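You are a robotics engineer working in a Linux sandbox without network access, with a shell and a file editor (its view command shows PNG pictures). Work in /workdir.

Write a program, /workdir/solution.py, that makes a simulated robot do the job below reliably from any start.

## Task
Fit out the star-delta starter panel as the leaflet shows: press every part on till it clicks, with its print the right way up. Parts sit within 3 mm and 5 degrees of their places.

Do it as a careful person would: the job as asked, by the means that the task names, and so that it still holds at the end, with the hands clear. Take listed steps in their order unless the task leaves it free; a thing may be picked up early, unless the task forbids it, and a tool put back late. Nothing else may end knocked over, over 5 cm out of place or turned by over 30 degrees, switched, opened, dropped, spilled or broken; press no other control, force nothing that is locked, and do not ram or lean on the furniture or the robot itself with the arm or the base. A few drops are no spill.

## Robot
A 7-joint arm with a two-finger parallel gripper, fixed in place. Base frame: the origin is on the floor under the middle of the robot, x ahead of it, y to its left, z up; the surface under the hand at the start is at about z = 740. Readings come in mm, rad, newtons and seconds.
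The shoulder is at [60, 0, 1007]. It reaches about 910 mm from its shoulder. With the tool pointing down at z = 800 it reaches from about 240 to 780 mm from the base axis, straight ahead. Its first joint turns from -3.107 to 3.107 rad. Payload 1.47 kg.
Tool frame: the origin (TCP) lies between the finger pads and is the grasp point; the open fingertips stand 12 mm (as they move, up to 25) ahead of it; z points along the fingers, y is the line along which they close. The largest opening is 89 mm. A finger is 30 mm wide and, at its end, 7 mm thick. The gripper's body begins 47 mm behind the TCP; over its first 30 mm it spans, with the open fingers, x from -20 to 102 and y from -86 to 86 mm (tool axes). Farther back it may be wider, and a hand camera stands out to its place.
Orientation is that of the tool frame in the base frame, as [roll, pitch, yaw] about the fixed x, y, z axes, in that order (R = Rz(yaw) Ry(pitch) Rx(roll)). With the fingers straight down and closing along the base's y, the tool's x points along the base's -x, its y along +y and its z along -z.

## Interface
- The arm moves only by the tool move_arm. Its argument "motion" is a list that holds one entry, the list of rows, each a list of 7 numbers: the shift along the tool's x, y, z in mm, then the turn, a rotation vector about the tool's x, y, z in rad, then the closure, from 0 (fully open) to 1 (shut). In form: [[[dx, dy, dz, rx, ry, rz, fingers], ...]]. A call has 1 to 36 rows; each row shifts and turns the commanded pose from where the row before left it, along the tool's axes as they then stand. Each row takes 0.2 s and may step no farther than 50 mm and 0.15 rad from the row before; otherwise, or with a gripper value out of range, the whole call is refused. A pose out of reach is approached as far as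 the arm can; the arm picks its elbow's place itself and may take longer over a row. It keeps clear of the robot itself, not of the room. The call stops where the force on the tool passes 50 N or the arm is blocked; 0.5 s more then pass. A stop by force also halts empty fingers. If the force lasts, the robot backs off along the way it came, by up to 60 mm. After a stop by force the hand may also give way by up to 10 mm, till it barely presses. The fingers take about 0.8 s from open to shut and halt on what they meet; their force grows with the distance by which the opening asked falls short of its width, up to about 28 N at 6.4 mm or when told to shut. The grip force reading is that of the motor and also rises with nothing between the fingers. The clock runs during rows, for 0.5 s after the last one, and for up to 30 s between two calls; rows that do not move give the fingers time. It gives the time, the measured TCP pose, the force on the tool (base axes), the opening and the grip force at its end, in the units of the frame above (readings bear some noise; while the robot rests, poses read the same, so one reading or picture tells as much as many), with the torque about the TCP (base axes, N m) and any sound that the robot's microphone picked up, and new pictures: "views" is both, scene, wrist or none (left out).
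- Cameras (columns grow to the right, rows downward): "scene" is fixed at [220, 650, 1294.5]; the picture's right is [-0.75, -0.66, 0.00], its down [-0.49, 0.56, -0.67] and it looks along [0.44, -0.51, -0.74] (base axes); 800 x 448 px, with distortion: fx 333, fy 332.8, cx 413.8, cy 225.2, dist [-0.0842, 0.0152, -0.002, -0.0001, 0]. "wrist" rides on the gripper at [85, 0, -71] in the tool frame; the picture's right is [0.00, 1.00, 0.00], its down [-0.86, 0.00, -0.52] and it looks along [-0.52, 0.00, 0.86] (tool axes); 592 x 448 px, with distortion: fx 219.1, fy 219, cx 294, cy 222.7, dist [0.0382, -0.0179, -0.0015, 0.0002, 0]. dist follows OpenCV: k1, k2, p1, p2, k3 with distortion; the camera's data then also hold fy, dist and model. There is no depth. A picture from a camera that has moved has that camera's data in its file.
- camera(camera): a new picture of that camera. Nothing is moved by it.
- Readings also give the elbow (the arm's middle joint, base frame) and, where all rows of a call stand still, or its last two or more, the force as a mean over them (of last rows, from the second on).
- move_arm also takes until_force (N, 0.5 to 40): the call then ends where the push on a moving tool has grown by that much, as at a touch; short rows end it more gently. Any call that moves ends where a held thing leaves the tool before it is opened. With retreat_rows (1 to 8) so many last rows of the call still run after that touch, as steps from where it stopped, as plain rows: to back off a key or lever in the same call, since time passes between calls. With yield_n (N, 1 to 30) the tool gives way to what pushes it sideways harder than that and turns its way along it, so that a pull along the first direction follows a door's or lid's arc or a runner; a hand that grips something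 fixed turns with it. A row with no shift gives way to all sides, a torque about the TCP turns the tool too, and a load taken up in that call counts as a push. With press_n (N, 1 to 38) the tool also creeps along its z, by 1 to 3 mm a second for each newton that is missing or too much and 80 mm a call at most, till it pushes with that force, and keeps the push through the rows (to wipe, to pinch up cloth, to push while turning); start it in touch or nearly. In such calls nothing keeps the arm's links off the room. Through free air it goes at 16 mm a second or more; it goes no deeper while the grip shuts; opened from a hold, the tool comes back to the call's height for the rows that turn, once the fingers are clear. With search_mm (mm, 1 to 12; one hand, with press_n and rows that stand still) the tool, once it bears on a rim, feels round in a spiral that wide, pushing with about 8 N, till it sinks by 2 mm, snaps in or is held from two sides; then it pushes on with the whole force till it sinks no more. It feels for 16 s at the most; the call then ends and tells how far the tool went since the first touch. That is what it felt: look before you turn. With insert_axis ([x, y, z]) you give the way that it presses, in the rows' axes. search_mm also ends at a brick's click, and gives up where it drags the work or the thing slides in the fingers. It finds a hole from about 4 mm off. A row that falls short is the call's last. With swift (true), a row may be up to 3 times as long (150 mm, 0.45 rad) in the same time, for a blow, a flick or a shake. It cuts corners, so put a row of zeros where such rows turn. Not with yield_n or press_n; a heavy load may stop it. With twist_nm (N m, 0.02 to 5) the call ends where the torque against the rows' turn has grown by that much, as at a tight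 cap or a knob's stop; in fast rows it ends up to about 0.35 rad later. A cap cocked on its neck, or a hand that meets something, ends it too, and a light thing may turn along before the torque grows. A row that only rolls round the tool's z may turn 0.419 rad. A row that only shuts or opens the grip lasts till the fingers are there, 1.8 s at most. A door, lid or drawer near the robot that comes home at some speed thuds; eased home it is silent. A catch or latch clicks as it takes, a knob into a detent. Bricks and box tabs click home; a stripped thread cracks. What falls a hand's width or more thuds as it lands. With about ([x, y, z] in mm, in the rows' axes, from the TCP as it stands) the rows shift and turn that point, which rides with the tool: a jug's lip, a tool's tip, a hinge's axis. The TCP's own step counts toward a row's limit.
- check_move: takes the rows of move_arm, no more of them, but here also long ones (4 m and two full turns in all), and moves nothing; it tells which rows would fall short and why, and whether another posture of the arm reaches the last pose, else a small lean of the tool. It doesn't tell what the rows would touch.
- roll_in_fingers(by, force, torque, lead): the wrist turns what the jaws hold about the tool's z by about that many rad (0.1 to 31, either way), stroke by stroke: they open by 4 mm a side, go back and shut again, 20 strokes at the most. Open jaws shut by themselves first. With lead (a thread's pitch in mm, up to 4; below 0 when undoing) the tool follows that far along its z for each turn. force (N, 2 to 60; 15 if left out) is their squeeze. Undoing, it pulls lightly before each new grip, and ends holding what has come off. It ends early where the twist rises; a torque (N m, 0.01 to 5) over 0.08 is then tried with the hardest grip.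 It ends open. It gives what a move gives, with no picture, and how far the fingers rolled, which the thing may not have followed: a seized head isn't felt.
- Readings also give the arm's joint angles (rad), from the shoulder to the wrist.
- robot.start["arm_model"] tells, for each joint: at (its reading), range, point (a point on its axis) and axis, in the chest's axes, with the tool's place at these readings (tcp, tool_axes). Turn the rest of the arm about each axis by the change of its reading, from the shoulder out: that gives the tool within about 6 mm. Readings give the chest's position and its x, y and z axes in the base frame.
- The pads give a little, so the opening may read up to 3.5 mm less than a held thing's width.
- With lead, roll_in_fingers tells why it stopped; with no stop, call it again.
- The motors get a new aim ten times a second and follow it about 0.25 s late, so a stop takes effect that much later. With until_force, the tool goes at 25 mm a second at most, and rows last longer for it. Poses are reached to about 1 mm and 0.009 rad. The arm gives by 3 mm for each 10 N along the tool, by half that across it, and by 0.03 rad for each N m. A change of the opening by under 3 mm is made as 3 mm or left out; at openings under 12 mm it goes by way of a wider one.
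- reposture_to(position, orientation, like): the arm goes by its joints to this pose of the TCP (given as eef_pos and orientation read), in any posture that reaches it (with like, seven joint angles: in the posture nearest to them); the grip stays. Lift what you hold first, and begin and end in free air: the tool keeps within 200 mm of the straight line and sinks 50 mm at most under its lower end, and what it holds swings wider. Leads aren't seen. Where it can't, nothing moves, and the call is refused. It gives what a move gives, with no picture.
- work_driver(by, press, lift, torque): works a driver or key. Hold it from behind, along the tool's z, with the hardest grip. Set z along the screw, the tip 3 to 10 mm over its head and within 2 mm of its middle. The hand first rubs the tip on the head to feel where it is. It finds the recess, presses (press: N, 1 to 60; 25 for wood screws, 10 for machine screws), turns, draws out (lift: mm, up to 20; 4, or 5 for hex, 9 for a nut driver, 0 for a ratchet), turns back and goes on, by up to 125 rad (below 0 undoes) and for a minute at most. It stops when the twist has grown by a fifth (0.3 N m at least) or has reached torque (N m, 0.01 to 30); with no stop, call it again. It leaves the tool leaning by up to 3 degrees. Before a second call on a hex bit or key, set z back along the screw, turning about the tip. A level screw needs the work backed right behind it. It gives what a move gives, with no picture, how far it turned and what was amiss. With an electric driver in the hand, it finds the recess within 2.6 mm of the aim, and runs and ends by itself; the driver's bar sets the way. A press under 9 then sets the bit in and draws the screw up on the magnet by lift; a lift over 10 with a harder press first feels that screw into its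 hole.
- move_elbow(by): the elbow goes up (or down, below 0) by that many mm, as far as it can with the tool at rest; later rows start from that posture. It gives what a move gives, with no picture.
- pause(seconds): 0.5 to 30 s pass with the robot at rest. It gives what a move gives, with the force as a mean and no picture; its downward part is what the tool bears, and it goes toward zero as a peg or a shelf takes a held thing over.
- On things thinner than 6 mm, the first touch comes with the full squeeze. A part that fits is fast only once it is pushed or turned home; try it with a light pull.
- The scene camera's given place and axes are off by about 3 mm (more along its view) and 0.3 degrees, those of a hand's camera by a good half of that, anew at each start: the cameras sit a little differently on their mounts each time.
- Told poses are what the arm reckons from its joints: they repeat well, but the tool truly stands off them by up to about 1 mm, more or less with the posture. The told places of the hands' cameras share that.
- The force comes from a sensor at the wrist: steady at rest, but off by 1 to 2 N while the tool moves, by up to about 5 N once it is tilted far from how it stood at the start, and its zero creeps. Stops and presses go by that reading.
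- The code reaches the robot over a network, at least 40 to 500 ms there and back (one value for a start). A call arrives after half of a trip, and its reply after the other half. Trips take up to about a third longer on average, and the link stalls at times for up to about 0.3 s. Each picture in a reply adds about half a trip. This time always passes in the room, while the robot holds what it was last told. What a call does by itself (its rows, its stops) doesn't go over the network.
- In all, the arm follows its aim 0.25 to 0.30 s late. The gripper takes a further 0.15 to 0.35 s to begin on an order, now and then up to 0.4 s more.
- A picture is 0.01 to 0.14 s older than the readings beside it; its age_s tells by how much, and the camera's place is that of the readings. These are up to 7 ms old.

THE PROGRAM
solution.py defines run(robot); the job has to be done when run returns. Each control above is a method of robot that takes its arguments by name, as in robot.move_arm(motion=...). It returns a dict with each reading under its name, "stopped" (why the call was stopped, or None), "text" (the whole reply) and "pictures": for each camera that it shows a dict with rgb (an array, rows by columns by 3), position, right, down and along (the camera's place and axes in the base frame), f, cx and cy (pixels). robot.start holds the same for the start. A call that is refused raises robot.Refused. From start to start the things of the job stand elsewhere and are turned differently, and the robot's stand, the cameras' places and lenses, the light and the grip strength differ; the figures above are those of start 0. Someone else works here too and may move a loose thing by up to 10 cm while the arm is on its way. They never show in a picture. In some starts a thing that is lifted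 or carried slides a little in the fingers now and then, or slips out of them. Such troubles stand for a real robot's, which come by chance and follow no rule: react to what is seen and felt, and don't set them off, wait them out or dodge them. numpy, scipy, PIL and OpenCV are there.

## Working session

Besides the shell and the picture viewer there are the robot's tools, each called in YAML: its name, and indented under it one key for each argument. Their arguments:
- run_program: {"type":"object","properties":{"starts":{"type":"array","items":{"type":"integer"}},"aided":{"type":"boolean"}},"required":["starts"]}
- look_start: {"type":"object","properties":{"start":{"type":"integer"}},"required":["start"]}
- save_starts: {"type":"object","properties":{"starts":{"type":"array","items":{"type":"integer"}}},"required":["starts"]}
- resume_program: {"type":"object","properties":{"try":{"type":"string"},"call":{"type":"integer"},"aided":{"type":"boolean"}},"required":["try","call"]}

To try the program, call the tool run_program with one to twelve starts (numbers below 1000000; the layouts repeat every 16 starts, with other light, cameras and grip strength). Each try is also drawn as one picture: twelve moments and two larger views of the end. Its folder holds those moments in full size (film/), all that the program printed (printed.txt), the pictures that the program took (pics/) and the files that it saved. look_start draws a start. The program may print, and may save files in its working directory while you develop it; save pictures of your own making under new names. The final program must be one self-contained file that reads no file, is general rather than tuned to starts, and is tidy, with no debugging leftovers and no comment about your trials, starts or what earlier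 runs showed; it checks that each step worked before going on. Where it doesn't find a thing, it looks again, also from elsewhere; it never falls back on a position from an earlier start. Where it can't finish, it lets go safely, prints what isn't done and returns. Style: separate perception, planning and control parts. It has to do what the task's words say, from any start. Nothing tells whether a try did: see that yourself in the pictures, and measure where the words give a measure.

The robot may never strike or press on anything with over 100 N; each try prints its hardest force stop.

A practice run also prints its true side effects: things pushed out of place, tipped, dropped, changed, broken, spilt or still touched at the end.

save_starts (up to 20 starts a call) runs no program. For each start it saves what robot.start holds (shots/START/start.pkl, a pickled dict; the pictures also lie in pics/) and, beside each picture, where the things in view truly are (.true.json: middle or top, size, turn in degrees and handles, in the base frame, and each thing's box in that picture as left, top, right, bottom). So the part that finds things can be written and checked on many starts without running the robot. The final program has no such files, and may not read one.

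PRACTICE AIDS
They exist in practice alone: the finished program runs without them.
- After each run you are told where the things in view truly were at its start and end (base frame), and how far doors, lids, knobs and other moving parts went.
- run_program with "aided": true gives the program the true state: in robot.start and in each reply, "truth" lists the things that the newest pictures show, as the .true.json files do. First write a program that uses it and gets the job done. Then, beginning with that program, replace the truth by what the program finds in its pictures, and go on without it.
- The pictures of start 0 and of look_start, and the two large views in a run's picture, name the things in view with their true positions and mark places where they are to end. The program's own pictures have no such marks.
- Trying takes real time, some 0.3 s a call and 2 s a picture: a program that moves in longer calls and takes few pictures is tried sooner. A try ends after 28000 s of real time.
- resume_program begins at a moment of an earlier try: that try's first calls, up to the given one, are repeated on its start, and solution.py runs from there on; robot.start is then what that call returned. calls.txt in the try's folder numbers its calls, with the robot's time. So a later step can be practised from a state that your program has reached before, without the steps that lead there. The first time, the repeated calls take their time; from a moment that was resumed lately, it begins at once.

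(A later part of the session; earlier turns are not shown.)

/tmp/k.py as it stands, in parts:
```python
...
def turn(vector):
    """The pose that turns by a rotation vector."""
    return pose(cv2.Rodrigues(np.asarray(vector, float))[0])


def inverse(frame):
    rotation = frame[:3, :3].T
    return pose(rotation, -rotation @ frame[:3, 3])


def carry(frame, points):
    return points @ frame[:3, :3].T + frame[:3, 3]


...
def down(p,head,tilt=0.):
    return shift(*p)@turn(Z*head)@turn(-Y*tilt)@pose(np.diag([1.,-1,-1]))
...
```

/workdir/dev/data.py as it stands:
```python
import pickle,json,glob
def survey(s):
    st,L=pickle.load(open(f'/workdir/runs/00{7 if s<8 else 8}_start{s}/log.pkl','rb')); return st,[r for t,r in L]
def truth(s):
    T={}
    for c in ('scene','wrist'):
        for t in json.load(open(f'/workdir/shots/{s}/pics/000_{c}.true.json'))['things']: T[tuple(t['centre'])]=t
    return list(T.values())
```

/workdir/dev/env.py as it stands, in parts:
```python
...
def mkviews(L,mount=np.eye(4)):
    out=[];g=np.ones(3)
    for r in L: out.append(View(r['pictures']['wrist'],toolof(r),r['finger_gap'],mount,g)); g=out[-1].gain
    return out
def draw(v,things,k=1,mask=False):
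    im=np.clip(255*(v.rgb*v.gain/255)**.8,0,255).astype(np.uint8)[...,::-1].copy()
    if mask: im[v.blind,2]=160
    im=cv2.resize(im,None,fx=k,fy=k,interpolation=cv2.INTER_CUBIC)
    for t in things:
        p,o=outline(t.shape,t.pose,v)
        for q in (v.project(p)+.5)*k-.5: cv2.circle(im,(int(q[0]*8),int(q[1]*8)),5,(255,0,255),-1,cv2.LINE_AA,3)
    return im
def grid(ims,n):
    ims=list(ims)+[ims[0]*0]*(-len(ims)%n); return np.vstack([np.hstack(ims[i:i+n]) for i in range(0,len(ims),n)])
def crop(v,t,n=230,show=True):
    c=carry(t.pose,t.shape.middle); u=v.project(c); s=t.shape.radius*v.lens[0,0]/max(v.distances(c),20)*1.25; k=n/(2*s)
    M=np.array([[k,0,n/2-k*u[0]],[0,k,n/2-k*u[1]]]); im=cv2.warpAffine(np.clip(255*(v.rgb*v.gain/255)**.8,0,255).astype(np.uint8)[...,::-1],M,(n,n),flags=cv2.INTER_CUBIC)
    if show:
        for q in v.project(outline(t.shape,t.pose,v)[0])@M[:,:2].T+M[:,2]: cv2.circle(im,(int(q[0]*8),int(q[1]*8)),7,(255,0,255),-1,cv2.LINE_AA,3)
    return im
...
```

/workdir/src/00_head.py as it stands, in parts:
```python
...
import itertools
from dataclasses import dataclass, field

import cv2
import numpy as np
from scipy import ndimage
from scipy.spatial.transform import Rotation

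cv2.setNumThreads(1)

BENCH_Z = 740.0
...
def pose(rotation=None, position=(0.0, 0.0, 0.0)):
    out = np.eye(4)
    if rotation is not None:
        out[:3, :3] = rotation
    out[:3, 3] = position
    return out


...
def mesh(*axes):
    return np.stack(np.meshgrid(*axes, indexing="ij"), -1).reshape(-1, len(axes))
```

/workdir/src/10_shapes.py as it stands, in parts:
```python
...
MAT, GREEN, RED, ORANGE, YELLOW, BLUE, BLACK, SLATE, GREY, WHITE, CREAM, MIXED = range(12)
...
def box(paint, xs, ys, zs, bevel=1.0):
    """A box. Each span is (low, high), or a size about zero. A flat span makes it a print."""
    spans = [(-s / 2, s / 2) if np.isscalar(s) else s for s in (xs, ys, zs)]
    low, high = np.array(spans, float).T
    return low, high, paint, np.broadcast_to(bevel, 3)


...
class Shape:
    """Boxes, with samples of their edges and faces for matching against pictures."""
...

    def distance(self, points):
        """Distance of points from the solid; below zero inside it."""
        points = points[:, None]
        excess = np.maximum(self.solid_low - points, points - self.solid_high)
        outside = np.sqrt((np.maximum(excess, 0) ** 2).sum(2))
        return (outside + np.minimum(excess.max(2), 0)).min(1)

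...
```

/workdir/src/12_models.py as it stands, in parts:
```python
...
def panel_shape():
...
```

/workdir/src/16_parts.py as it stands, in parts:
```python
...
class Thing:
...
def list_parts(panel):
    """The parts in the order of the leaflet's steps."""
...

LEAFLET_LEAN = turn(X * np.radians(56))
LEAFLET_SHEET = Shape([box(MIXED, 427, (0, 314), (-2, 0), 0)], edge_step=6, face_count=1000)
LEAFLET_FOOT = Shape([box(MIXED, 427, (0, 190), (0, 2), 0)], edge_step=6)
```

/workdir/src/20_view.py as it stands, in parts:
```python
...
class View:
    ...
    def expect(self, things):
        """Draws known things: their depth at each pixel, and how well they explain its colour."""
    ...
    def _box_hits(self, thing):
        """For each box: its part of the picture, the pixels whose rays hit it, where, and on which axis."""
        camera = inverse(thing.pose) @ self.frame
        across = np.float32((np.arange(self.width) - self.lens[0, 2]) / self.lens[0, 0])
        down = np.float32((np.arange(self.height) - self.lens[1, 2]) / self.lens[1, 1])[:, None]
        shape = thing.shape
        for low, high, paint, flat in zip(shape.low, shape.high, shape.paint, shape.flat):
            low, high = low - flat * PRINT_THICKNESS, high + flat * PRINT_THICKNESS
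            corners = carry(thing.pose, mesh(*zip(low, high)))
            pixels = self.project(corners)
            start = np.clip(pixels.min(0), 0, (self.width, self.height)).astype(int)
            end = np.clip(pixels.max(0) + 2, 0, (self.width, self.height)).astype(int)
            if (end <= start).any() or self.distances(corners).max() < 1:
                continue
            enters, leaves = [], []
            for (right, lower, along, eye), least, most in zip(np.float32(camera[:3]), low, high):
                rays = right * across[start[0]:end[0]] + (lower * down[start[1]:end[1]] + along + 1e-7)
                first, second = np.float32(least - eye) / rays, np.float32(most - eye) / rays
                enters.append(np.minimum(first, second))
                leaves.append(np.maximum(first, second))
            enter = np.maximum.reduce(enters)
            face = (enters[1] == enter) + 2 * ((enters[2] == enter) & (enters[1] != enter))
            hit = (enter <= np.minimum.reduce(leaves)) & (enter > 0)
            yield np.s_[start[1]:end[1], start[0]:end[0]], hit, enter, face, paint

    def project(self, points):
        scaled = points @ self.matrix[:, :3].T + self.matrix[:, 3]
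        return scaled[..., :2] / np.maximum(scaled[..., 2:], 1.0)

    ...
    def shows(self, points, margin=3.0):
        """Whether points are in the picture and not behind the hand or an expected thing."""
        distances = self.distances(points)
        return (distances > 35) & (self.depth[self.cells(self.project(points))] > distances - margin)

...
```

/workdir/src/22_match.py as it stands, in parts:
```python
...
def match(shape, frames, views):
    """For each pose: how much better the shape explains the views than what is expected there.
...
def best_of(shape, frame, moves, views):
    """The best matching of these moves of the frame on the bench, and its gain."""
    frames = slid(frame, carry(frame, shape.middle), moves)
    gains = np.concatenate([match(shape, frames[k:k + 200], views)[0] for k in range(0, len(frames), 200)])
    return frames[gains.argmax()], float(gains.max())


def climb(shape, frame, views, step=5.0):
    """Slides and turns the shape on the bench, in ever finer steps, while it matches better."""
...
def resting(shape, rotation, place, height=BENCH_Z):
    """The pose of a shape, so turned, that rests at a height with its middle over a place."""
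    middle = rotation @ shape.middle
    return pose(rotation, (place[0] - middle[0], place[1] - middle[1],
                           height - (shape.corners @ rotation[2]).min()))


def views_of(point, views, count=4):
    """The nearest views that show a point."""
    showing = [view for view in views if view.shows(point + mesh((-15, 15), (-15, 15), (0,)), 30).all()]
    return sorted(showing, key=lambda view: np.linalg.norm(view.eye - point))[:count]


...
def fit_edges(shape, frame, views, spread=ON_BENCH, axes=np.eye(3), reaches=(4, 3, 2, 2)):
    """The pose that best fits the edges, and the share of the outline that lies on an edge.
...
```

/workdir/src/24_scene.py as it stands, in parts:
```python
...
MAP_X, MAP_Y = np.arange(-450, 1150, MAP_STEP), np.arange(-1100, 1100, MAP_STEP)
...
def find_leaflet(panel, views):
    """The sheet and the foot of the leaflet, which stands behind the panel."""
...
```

View /workdir/v/a.png

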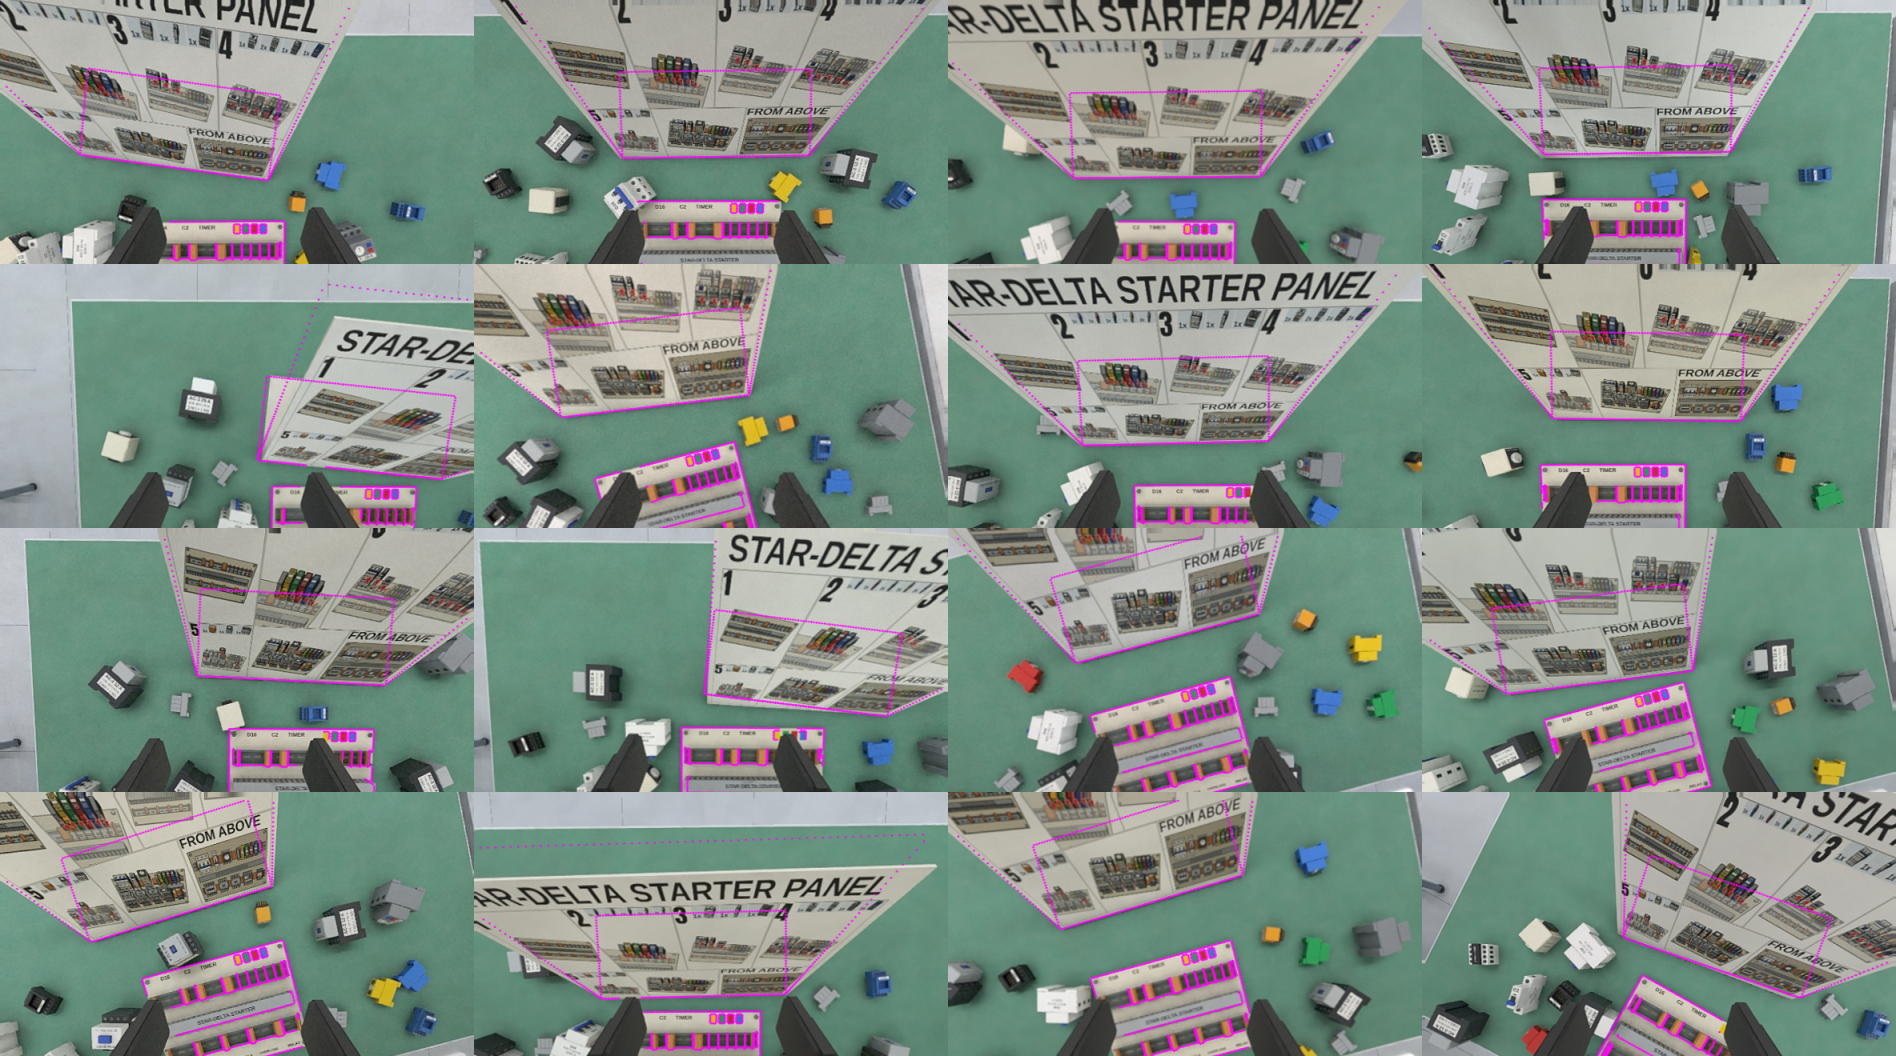

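```bash
cd /workdir && cat > dev/t3.py <<'EOF'
exec(open('/workdir/dev/env.py').read())
R=pickle.load(open('/workdir/dev/fix.pkl','rb'))
for s in (4,13,6,2,9,15,0):
    st,L=survey(s); bs,bp,pp,m,lp=R[s]; V=mkviews(L,m); bench=Thing('b',Shape([box(MAT,*bs[:2],(-30,0))],edge_step=200),bp)
    for v in V: v.expect([bench,Thing('p',panel_shape(),pp)])
    base=lp@inverse(LEAFLET_LEAN); best=[]
    for lean in range(54,76,3):
        for H in range(260,330,10):
            S=Shape([box(MIXED,427,(0,H),(-2,0),0)],edge_step=30,face_count=2000); T=base@turn(X*np.radians(lean))
            best.append((match(S,T[None],V)[0][0],lean,H))
    _,lean,H=max(best); T=base@turn(X*np.radians(lean)); res=[]
    for it in range(2):
      for W,H2 in [(w,h) for w in (424,427,430,433) for h in range(H-15,H+16,3)]:
        S=Shape([box(MIXED,W,(0,H2),(-3,0),0)],edge_step=8,face_count=20); T2,sh=fit_edges(S,T,V[6:],np.array([20,20,2,.1,.001,.1]),base[:3,:3],reaches=(8,5,3)); res.append((sh,W,H2,T2))
      sh,W,H2,T=max(res,key=lambda r:r[0]); break
    print(s,lean,H,'->',round(sh,2),W,H2,np.degrees(np.arcsin(T[2,1])).round(1),T[:3,3],'top',carry(T,np.array([0,H2,0])))
EOF
python dev/t3.py 2>/dev/null
```

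```text
4 54 280 -> 0.75 424 268 54.1 [ 578.41 -264.36  741.59] top [ 734.77 -279.49  958.72]
13 54 290 -> 0.73 424 281 53.3 [577.88  41.08 742.97] top [745.75  44.54 968.28]
6 54 270 -> 0.79 424 261 55.3 [639.91  21.09 741.47] top [788.39  23.55 956.1 ]
2 54 260 -> 0.77 433 260 54.3 [643.09  38.14 742.38] top [794.94  39.43 953.42]
9 54 320 -> 0.47 433 323 54.3 [ 643.98 -199.94  738.08] top [ 831.08 -221.42 1000.5 ]
15 54 320 -> 0.51 424 326 54.3 [632.25 187.49 739.14] top [ 819.63  221.05 1003.79]
0 54 260 -> 0.8 424 260 54.1 [665.3  133.71 742.46] top [816.37 113.7  953.11]
```

```bash
cd /workdir && python - <<'EOF'
s=open('src/16_parts.py').read()
s=s.replace("np.radians(56)","np.radians(54.2)").replace("box(MIXED, 427, (0, 314), (-2, 0), 0)","box(MIXED, 426, (0, 290), (-2, 2), 0)").replace("box(MIXED, 427, (0, 190)","box(MIXED, 426, (0, 190)")
open('src/16_parts.py','w').write(s)
s=open('src/20_view.py').read()
s=s.replace('''                rays = right * across[start[0]:end[0]] + (lower * down[start[1]:end[1]] + along + 1e-7)
''','''                rays = right * across[start[0]:end[0]] + (lower * down[start[1]:end[1]] + along)
                rays[rays == 0] = 1e-7
''')
open('src/20_view.py','w').write(s)
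s=open('src/00_head.py').read()
s=s.replace("from scipy import ndimage\n","from scipy import ndimage\nfrom scipy.optimize import linear_sum_assignment\nfrom scipy.spatial import ConvexHull\n").replace("from dataclasses import dataclass, field\n","from dataclasses import dataclass\nfrom functools import cached_property\n")
open('src/00_head.py','w').write(s)
s=open('src/10_shapes.py').read()
s=s.replace('''    def distance(self, points):''','''    @cached_property
    def centroid(self):
        volumes = (self.solid_high - self.solid_low).prod(1)
        return volumes @ (self.solid_low + self.solid_high) / 2 / volumes.sum()

    @cached_property
    def rests(self):
        """The turns in which it can rest on a level top, but for those a half turn about its z away."""
        hull = ConvexHull(self.corners)
        heights = -(hull.equations @ np.r_[self.centroid, 1])
        normals = [-Z]
        for normal, height in zip(hull.equations[:, :3], heights):
            foot = np.r_[self.centroid + (height - 0.01) * normal, 1]
            stable = (hull.equations @ foot).max() < 0
            if stable and normal[:2].min() > -0.01 and (np.array(normals) @ normal).max() < 0.995:
                normals.append(normal)
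        return [Rotation.align_vectors([-Z], [normal])[0].as_matrix() for normal in normals]

    def distance(self, points):''')
open('src/10_shapes.py','w').write(s)
EOF
cat >> src/24_scene.py <<'EOF'


def odd_spots(bench, views):
    """The middles of patches of the bench where all views show something other than what is expected."""
    points = mesh(MAP_X, MAP_Y, (BENCH_Z + 7,))
    inside = np.flatnonzero((np.abs(carry(inverse(bench.pose), points)[:, :2]) < bench.shape.most[:2] - 4).all(1))
    best, count = np.zeros(len(points)), np.zeros(len(points))
    for view in views:
        shown = inside[view.shows(points[inside], 12)]
        cells = view.cells(view.project(points[shown]))
        best[shown] = np.maximum(best[shown], view.explained[cells] * view.plain[cells])
        count[shown] += view.plain[cells]
    odd = ((best < 0.4) & (count > 0)).reshape(len(MAP_X), len(MAP_Y))
    depth = ndimage.gaussian_filter(ndimage.distance_transform_edt(ndimage.binary_closing(odd)), 1.2)
    spots = []
    while depth.max() > 1.1 and len(spots) < 40:
        row, column = np.unravel_index(depth.argmax(), depth.shape)
        spots.append(np.array([MAP_X[row], MAP_Y[column], BENCH_Z + 15]))
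        depth[np.hypot((MAP_X - MAP_X[row])[:, None], MAP_Y - MAP_Y[column]) < 50] = 0
    return spots


def guesses_at(spot, shapes, views):
    """For each shape, its best pose on the bench near a spot and the gain of that pose."""
    places = np.array([(0, 0), (9, 0), (-9, 0), (0, 9), (0, -9)])
    moves = np.array([(x, y, angle) for x, y in places for angle in np.radians(np.arange(0, 360, 20))])
    rough = [(shape, *best_of(shape, resting(shape, rest, spot), moves, views))
             for shape in shapes for rest in shape.rests]
    highest = max(gain for _, _, gain in rough)
    guesses = {shape: (None, 0.0) for shape in shapes}
    for shape, frame, gain in rough:
        if gain > max(0.55 * highest, 0):
            frame, gain = climb(shape, frame, views)
            flipped = frame @ turn(Z * np.pi)
            flipped = resting(shape, flipped[:3, :3], carry(frame, shape.middle))
            guesses[shape] = max(guesses[shape], (frame, gain), best_of(shape, flipped, np.zeros((1, 3)), views),
                                 key=lambda guess: guess[1])
    return guesses


def agreement(thing, views):
    """How well the thing explains the views, from about 0.8 where it is to -1 over bare mat."""
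    gain, area = match(thing.shape, thing.pose[None], views)
    return float(gain[0] / max(area[0], 100))


def find_parts(lost, known, views):
    """Gives poses to the lost parts that the views show. The first known thing is the bench."""
    for view in views:
        view.expect(known)
    shapes = list(dict.fromkeys(part.shape for part in lost))
    spots = [(spot, views_of(spot, views)) for spot in odd_spots(known[0], views)]
    guesses = [guesses_at(spot, shapes, near) for spot, near in spots]
    gains = np.array([[guess[part.shape][1] for guess in guesses] for part in lost]).reshape(len(lost), -1)
    pairs = sorted(zip(*linear_sum_assignment(gains, maximize=True)), key=lambda pair: -gains[pair])
    found = []
    for row, column in pairs:
        part, near = lost[row], spots[column][1]
        frame, _ = guesses[column][part.shape]
        if frame is None or agreement(Thing("", part.shape, frame), near) < 0.2:
            continue
        points = carry(frame, part.shape.face_point)
        if any(other.shape.distance(carry(inverse(other.pose), points)).min() < -4 for other in found):
            continue
        part.pose, _ = fit_edges(part.shape, frame, near, reaches=(2.5, 2, 2))
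        found.append(part)
    return found
EOF
cat > dev/t4.py <<'EOF'
exec(open('/workdir/dev/env.py').read())
R=pickle.load(open('/workdir/dev/fix.pkl','rb')); out=[]
S=[int(a) for a in sys.argv[1:]] or range(16)
if S[0]==0:
    for p in list_parts(None): print(p.name,p.width,[(-r[2]).round(2).tolist() for r in p.shape.rests],len(p.shape.face_point))
for s in S:
    st,L=survey(s); bs,bp,pp,m,lp=R[s]; V=mkviews(L,m); bench=Thing('b',Shape([box(MAT,*bs[:2],(-30,0))],edge_step=200),bp); panel=Thing('p',panel_shape(),pp)
    for v in V: v.expect([bench,panel])
    leaf=find_leaflet(panel,V); parts=list_parts(panel); t0=time.time(); K=[bench,panel]+leaf; n=[]
    for it in range(3):
        lost=[p for p in parts if p.pose is None]
        if not lost: break
        n.append(len(find_parts(lost,K+[p for p in parts if p.pose is not None],V)))
    T=truth(s); bad=[];ag=[];err=[]
    for p in parts:
        if p.pose is None: bad.append(p.name+' LOST'); continue
        t=min(T,key=lambda t:np.linalg.norm(p.middle-t['centre'])); e=np.linalg.norm(p.middle-t['centre']); near=views_of(p.middle,V)
        for v in V: v.expect(K+[q for q in parts if q is not p and q.pose is not None]) if np.linalg.norm(v.eye-p.middle)<0 else None
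        if e<40: err.append(e)
        if 2.5<e<40 or (e>=40 and 'relay' not in p.name) or (e<40 and np.abs(np.array(t['size'])-p.shape.size).max()>2.5) or abs(p.pose[2,1])>.1 or p.pose[2,2]<-.1: bad.append((p.name,t['name'],round(e,1),p.pose[2,:3].round(1).tolist())); out.append(crop(views_of(p.middle+Z*60,V)[0],p))
    print(s,n,round(time.time()-t0,1),'err',np.round(np.percentile(err,[50,90]),1),bad,flush=True)
    pickle.dump((leaf[0].pose,[p.pose for p in parts]),open(f'/workdir/dev/parts{s}.pkl','wb'))
    if s in(4,13): cv2.imwrite(f'/workdir/v/p{s}.png',draw(V[10],leaf))
if out: cv2.imwrite(f'/workdir/v/a{S[0]}.png',grid(out,8))
EOF
export OMP_NUM_THREADS=1 OPENBLAS_NUM_THREADS=1; python dev/t4.py 0 1 2 3 4 5 6 7 > /tmp/a.txt 2>&1 & python dev/t4.py 8 9 10 11 12 13 14 15 > /tmp/b.txt 2>&1; wait; cat /tmp/a.txt /tmp/b.txt
```

```text
yellow terminal block 40.0 [[-0.0, -0.0, -1.0], [0.0, -0.0, 1.0], [0.0, 0.91, 0.41], [0.0, 1.0, -0.0], [1.0, -0.0, -0.0]] 293
green terminal block 40.0 [[-0.0, -0.0, -1.0], [0.0, -0.0, 1.0], [0.0, 0.91, 0.41], [0.0, 1.0, -0.0], [1.0, -0.0, -0.0]] 293
red terminal block 40.0 [[-0.0, -0.0, -1.0], [0.0, -0.0, 1.0], [0.0, 0.91, 0.41], [0.0, 1.0, -0.0], [1.0, -0.0, -0.0]] 293
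blue terminal block 40.0 [[-0.0, -0.0, -1.0], [0.0, -0.0, 1.0], [0.0, 0.91, 0.41], [0.0, 1.0, -0.0], [1.0, -0.0, -0.0]] 293
left end stop 36.0 [[-0.0, -0.0, -1.0], [0.0, -0.0, 1.0], [0.0, 0.94, 0.34], [1.0, -0.0, -0.0]] 283
right end stop 36.0 [[-0.0, -0.0, -1.0], [0.0, -0.0, 1.0], [0.0, 0.94, 0.34], [1.0, -0.0, -0.0]] 283
three-pole breaker 45.0 [[-0.0, -0.0, -1.0], [0.0, 0.78, 0.62], [0.0, 1.0, -0.0], [1.0, -0.0, -0.0], [0.0, 0.23, 0.97]] 269
control breaker 45.0 [[-0.0, -0.0, -1.0], [0.0, 0.78, 0.62], [0.0, 1.0, -0.0], [1.0, -0.0, -0.0], [0.0, 0.23, 0.97]] 234
timer base 36.0 [[-0.0, -0.0, -1.0], [0.0, -0.0, 1.0], [1.0, -0.0, -0.0], [0.0, 1.0, -0.0]] 270
main contactor 42.0 [[-0.0, -0.0, -1.0], [0.0, 0.84, 0.54], [0.0, -0.0, 1.0], [0.0, 0.39, 0.92], [0.0, 1.0, -0.0], [1.0, -0.0, -0.0], [0.36, -0.0, 0.93]] 279
delta contactor 42.0 [[-0.0, -0.0, -1.0], [0.0, -0.0, 1.0], [0.0, 0.84, 0.54], [0.0, 1.0, -0.0], [1.0, -0.0, -0.0]] 303
star contactor 42.0 [[-0.0, -0.0, -1.0], [0.0, -0.0, 1.0], [0.0, 0.84, 0.54], [0.0, 1.0, -0.0], [1.0, -0.0, -0.0]] 303
overload relay 40.0 [[-0.0, -0.0, -1.0], [0.0, -0.0, 1.0], [0.0, 0.85, 0.53], [0.0, 1.0, -0.0], [1.0, -0.0, -0.0]] 303
relay base 36.0 [[-0.0, -0.0, -1.0], [0.0, -0.0, 1.0], [1.0, -0.0, -0.0], [0.0, 1.0, -0.0]] 318
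plug-in relay 28.0 [[-0.0, -0.0, -1.0], [1.0, -0.0, -0.0], [0.0, 1.0, -0.0], [0.0, -0.0, 1.0]] 280
plug-in timer 48.0 [[-0.0, -0.0, -1.0], [1.0, -0.0, -0.0], [0.0, 1.0, -0.0], [0.5, -0.0, 0.87], [0.0, 0.38, 0.92], [0.0, -0.0, 1.0], [0.0, 0.47, -0.88]] 295
auxiliary block 40.0 [[-0.0, -0.0, -1.0], [0.0, 1.0, -0.0], [0.0, 0.43, 0.9], [1.0, -0.0, -0.0], [0.0, -0.0, 1.0]] 284
0 [16, 0, 0] 4.5 err [1.4 2. ] ['auxiliary block LOST']
1 [16, 1] 4.8 err [1.6 2. ] []
2 [16, 1] 4.8 err [2.1 2.8] [('yellow terminal block', 'terminal block', np.float64(2.7), [-1.0, 0.0, 0.0]), ('right end stop', 'end stop', np.float64(2.7), [-1.0, -0.0, 0.0]), ('timer base', 'timer base', np.float64(2.6), [0.0, -0.0, 1.0]), ('overload relay', 'overload relay', np.float64(3.1), [1.0, -0.0, 0.0]), ('relay base', 'relay base', np.float64(2.9), [0.0, -0.0, 1.0])]
3 [16, 1] 4.8 err [0.7 1.2] []
4 [16, 1] 4.3 err [1.2 2. ] [('overload relay', 'overload relay', np.float64(2.7), [1.0, 0.0, 0.0])]
5 [16, 1] 3.9 err [2.1 2.7] [('delta contactor', 'small contactor', np.float64(2.5), [-1.0, 0.0, 0.0]), ('overload relay', 'overload relay', np.float64(5.1), [1.0, 0.0, 0.0]), ('relay base', 'relay base', np.float64(2.9), [0.0, 0.0, 1.0])]
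6 [17] 4.0 err [2.2 2.8] [('control breaker', 'control breaker', np.float64(2.7), [-0.0, -0.0, 1.0]), ('timer base', 'timer base', np.float64(3.1), [-0.0, 0.0, 1.0]), ('main contactor', 'main contactor', np.float64(2.6), [-1.0, -0.0, -0.0]), ('star contactor', 'small contactor', np.float64(2.6), [1.0, -0.0, -0.0]), ('plug-in timer', 'plug-in timer', np.float64(2.9), [-1.0, 0.0, -0.0]), ('auxiliary block', 'auxiliary block', np.float64(2.7), [-0.0, 0.0, 1.0])]
7 [16, 1] 4.8 err [1.9 2.1] []
8 [16, 1] 4.0 err [1.2 1.6] []
9 [16, 1] 3.7 err [1.  1.8] [('plug-in relay', 'plug-in relay', np.float64(0.9), [-1.0, -0.0, -0.0])]
10 [17] 4.0 err [1.  1.3] []
11 [17] 4.8 err [2.2 2.5] [('red terminal block', 'terminal block', np.float64(2.8), [-1.0, 0.0, -0.0]), ('three-pole breaker', 'three-pole breaker', np.float64(2.7), [1.0, 0.0, 0.0])]
12 [16, 1] 4.7 err [2.2 2.8] [('red terminal block', 'terminal block', np.float64(3.0), [-1.0, -0.0, 0.0]), ('three-pole breaker', 'three-pole breaker', np.float64(2.7), [1.0, -0.0, -0.0]), ('timer base', 'timer base', np.float64(3.0), [-0.0, -0.0, 1.0]), ('overload relay', 'overload relay', np.float64(2.5), [1.0, 0.0, -0.0])]
13 [17] 3.7 err [2.1 2.5] [('blue terminal block', 'terminal block', np.float64(2.6), [1.0, 0.0, -0.0]), ('star contactor', 'small contactor', np.float64(2.6), [-1.0, 0.0, 0.0])]
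14 [16, 1] 4.6 err [1.8 2.2] [('star contactor', 'small contactor', np.float64(2.8), [-1.0, 0.0, -0.0])]
15 [15, 2] 4.2 err [1.7 2.4] []
```

```bash
cd /workdir && ls -la src dev && wc -l src/*
```

```text
dev:
total 236
drwxr-xr-x 2 agent agent  4096 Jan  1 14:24 .
drwxr-xr-x 9 agent agent  4096 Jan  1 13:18 ..
-rw-r--r-- 1 agent agent  1530 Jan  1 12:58 base.py
-rw-r--r-- 1 agent agent   783 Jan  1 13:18 c1.py
-rw-r--r-- 1 agent agent  2666 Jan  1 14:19 c2.py
-rw-r--r-- 1 agent agent  1940 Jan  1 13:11 cal0.py
-rw-r--r-- 1 agent agent  1964 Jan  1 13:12 cal1.py
-rw-r--r-- 1 agent agent  2046 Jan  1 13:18 d1.py
-rw-r--r-- 1 agent agent   351 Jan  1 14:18 data.py
-rw-r--r-- 1 agent agent   176 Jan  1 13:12 delta0.npy
-rw-r--r-- 1 agent agent  4505 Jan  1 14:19 dims.py
-rw-r--r-- 1 agent agent  1596 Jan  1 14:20 env.py
-rw-r--r-- 1 agent agent   895 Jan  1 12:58 ex1.py
-rw-r--r-- 1 agent agent   761 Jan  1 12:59 ex2.py
-rw-r--r-- 1 agent agent  1465 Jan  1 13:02 ex3.py
-rw-r--r-- 1 agent agent  1755 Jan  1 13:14 ex4.py
-rw-r--r-- 1 agent agent  1969 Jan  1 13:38 ex5.py
-rw-r--r-- 1 agent agent   423 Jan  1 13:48 ex6.py
-rw-r--r-- 1 agent agent 18620 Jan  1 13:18 fit0.pkl
-rw-r--r-- 1 agent agent 11306 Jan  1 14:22 fix.pkl
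-rw-r--r-- 1 agent agent  1396 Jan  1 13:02 kin0.py
-rw-r--r-- 1 agent agent   694 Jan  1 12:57 ls_truth.py
-rw-r--r-- 1 agent agent   527 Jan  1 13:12 m1.py
-rw-r--r-- 1 agent agent   840 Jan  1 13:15 m2.py
-rw-r--r-- 1 agent agent   760 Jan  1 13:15 m3.py
-rw-r--r-- 1 agent agent   599 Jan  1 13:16 m4.py
-rw-r--r-- 1 agent agent  1479 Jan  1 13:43 p1.py
-rw-r--r-- 1 agent agent  2058 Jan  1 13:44 p2.py
-rw-r--r-- 1 agent agent  1954 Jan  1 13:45 p3.py
-rw-r--r-- 1 agent agent  2845 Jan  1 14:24 parts0.pkl
-rw-r--r-- 1 agent agent  3004 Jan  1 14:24 parts1.pkl
-rw-r--r-- 1 agent agent  3004 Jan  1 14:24 parts10.pkl
-rw-r--r-- 1 agent agent  3004 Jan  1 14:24 parts11.pkl
-rw-r--r-- 1 agent agent  3004 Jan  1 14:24 parts12.pkl
-rw-r--r-- 1 agent agent  3004 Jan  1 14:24 parts13.pkl
-rw-r--r-- 1 agent agent  3004 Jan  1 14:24 parts14.pkl
-rw-r--r-- 1 agent agent  3004 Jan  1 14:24 parts15.pkl
-rw-r--r-- 1 agent agent  3004 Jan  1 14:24 parts2.pkl
-rw-r--r-- 1 agent agent  3004 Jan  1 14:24 parts3.pkl
-rw-r--r-- 1 agent agent  3004 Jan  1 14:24 parts4.pkl
-rw-r--r-- 1 agent agent  3004 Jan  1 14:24 parts5.pkl
-rw-r--r-- 1 agent agent  3004 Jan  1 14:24 parts6.pkl
-rw-r--r-- 1 agent agent  3004 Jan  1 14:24 parts7.pkl
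-rw-r--r-- 1 agent agent  3004 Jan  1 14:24 parts8.pkl
-rw-r--r-- 1 agent agent  3004 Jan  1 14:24 parts9.pkl
-rw-r--r-- 1 agent agent  1504 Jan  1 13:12 rect.py
-rw-r--r-- 1 agent agent   956 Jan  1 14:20 t1.py
-rw-r--r-- 1 agent agent  1085 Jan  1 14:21 t2.py
-rw-r--r-- 1 agent agent  1119 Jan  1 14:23 t3.py
-rw-r--r-- 1 agent agent  1814 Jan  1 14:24 t4.py
-rw-r--r-- 1 agent agent  1328 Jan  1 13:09 u.py
-rw-r--r-- 1 agent agent  1196 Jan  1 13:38 xcommon.py

src:
total 68
drwxr-xr-x 2 agent agent 4096 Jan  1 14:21 .
drwxr-xr-x 9 agent agent 4096 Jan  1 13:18 ..
-rw-r--r-- 1 agent agent 3152 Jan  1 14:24 00_head.py
-rw-r--r-- 1 agent agent 6443 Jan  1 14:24 10_shapes.py
-rw-r--r-- 1 agent agent 3369 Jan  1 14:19 12_models.py
-rw-r--r-- 1 agent agent  964 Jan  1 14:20 14_hand.py
-rw-r--r-- 1 agent agent 3680 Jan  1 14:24 16_parts.py
-rw-r--r-- 1 agent agent 8325 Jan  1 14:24 20_view.py
-rw-r--r-- 1 agent agent 7965 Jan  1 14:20 22_match.py
-rw-r--r-- 1 agent agent 7493 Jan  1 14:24 24_scene.py
-rw-r--r-- 1 agent agent 3197 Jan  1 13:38 40_chain.py
-rw-r--r-- 1 agent agent 2475 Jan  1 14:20 60_arm.py
  106 src/00_head.py
  123 src/10_shapes.py
   80 src/12_models.py
   22 src/14_hand.py
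   88 src/16_parts.py
  154 src/20_view.py
  158 src/22_match.py
  145 src/24_scene.py
   60 src/40_chain.py
   60 src/60_arm.py
  996 total
```

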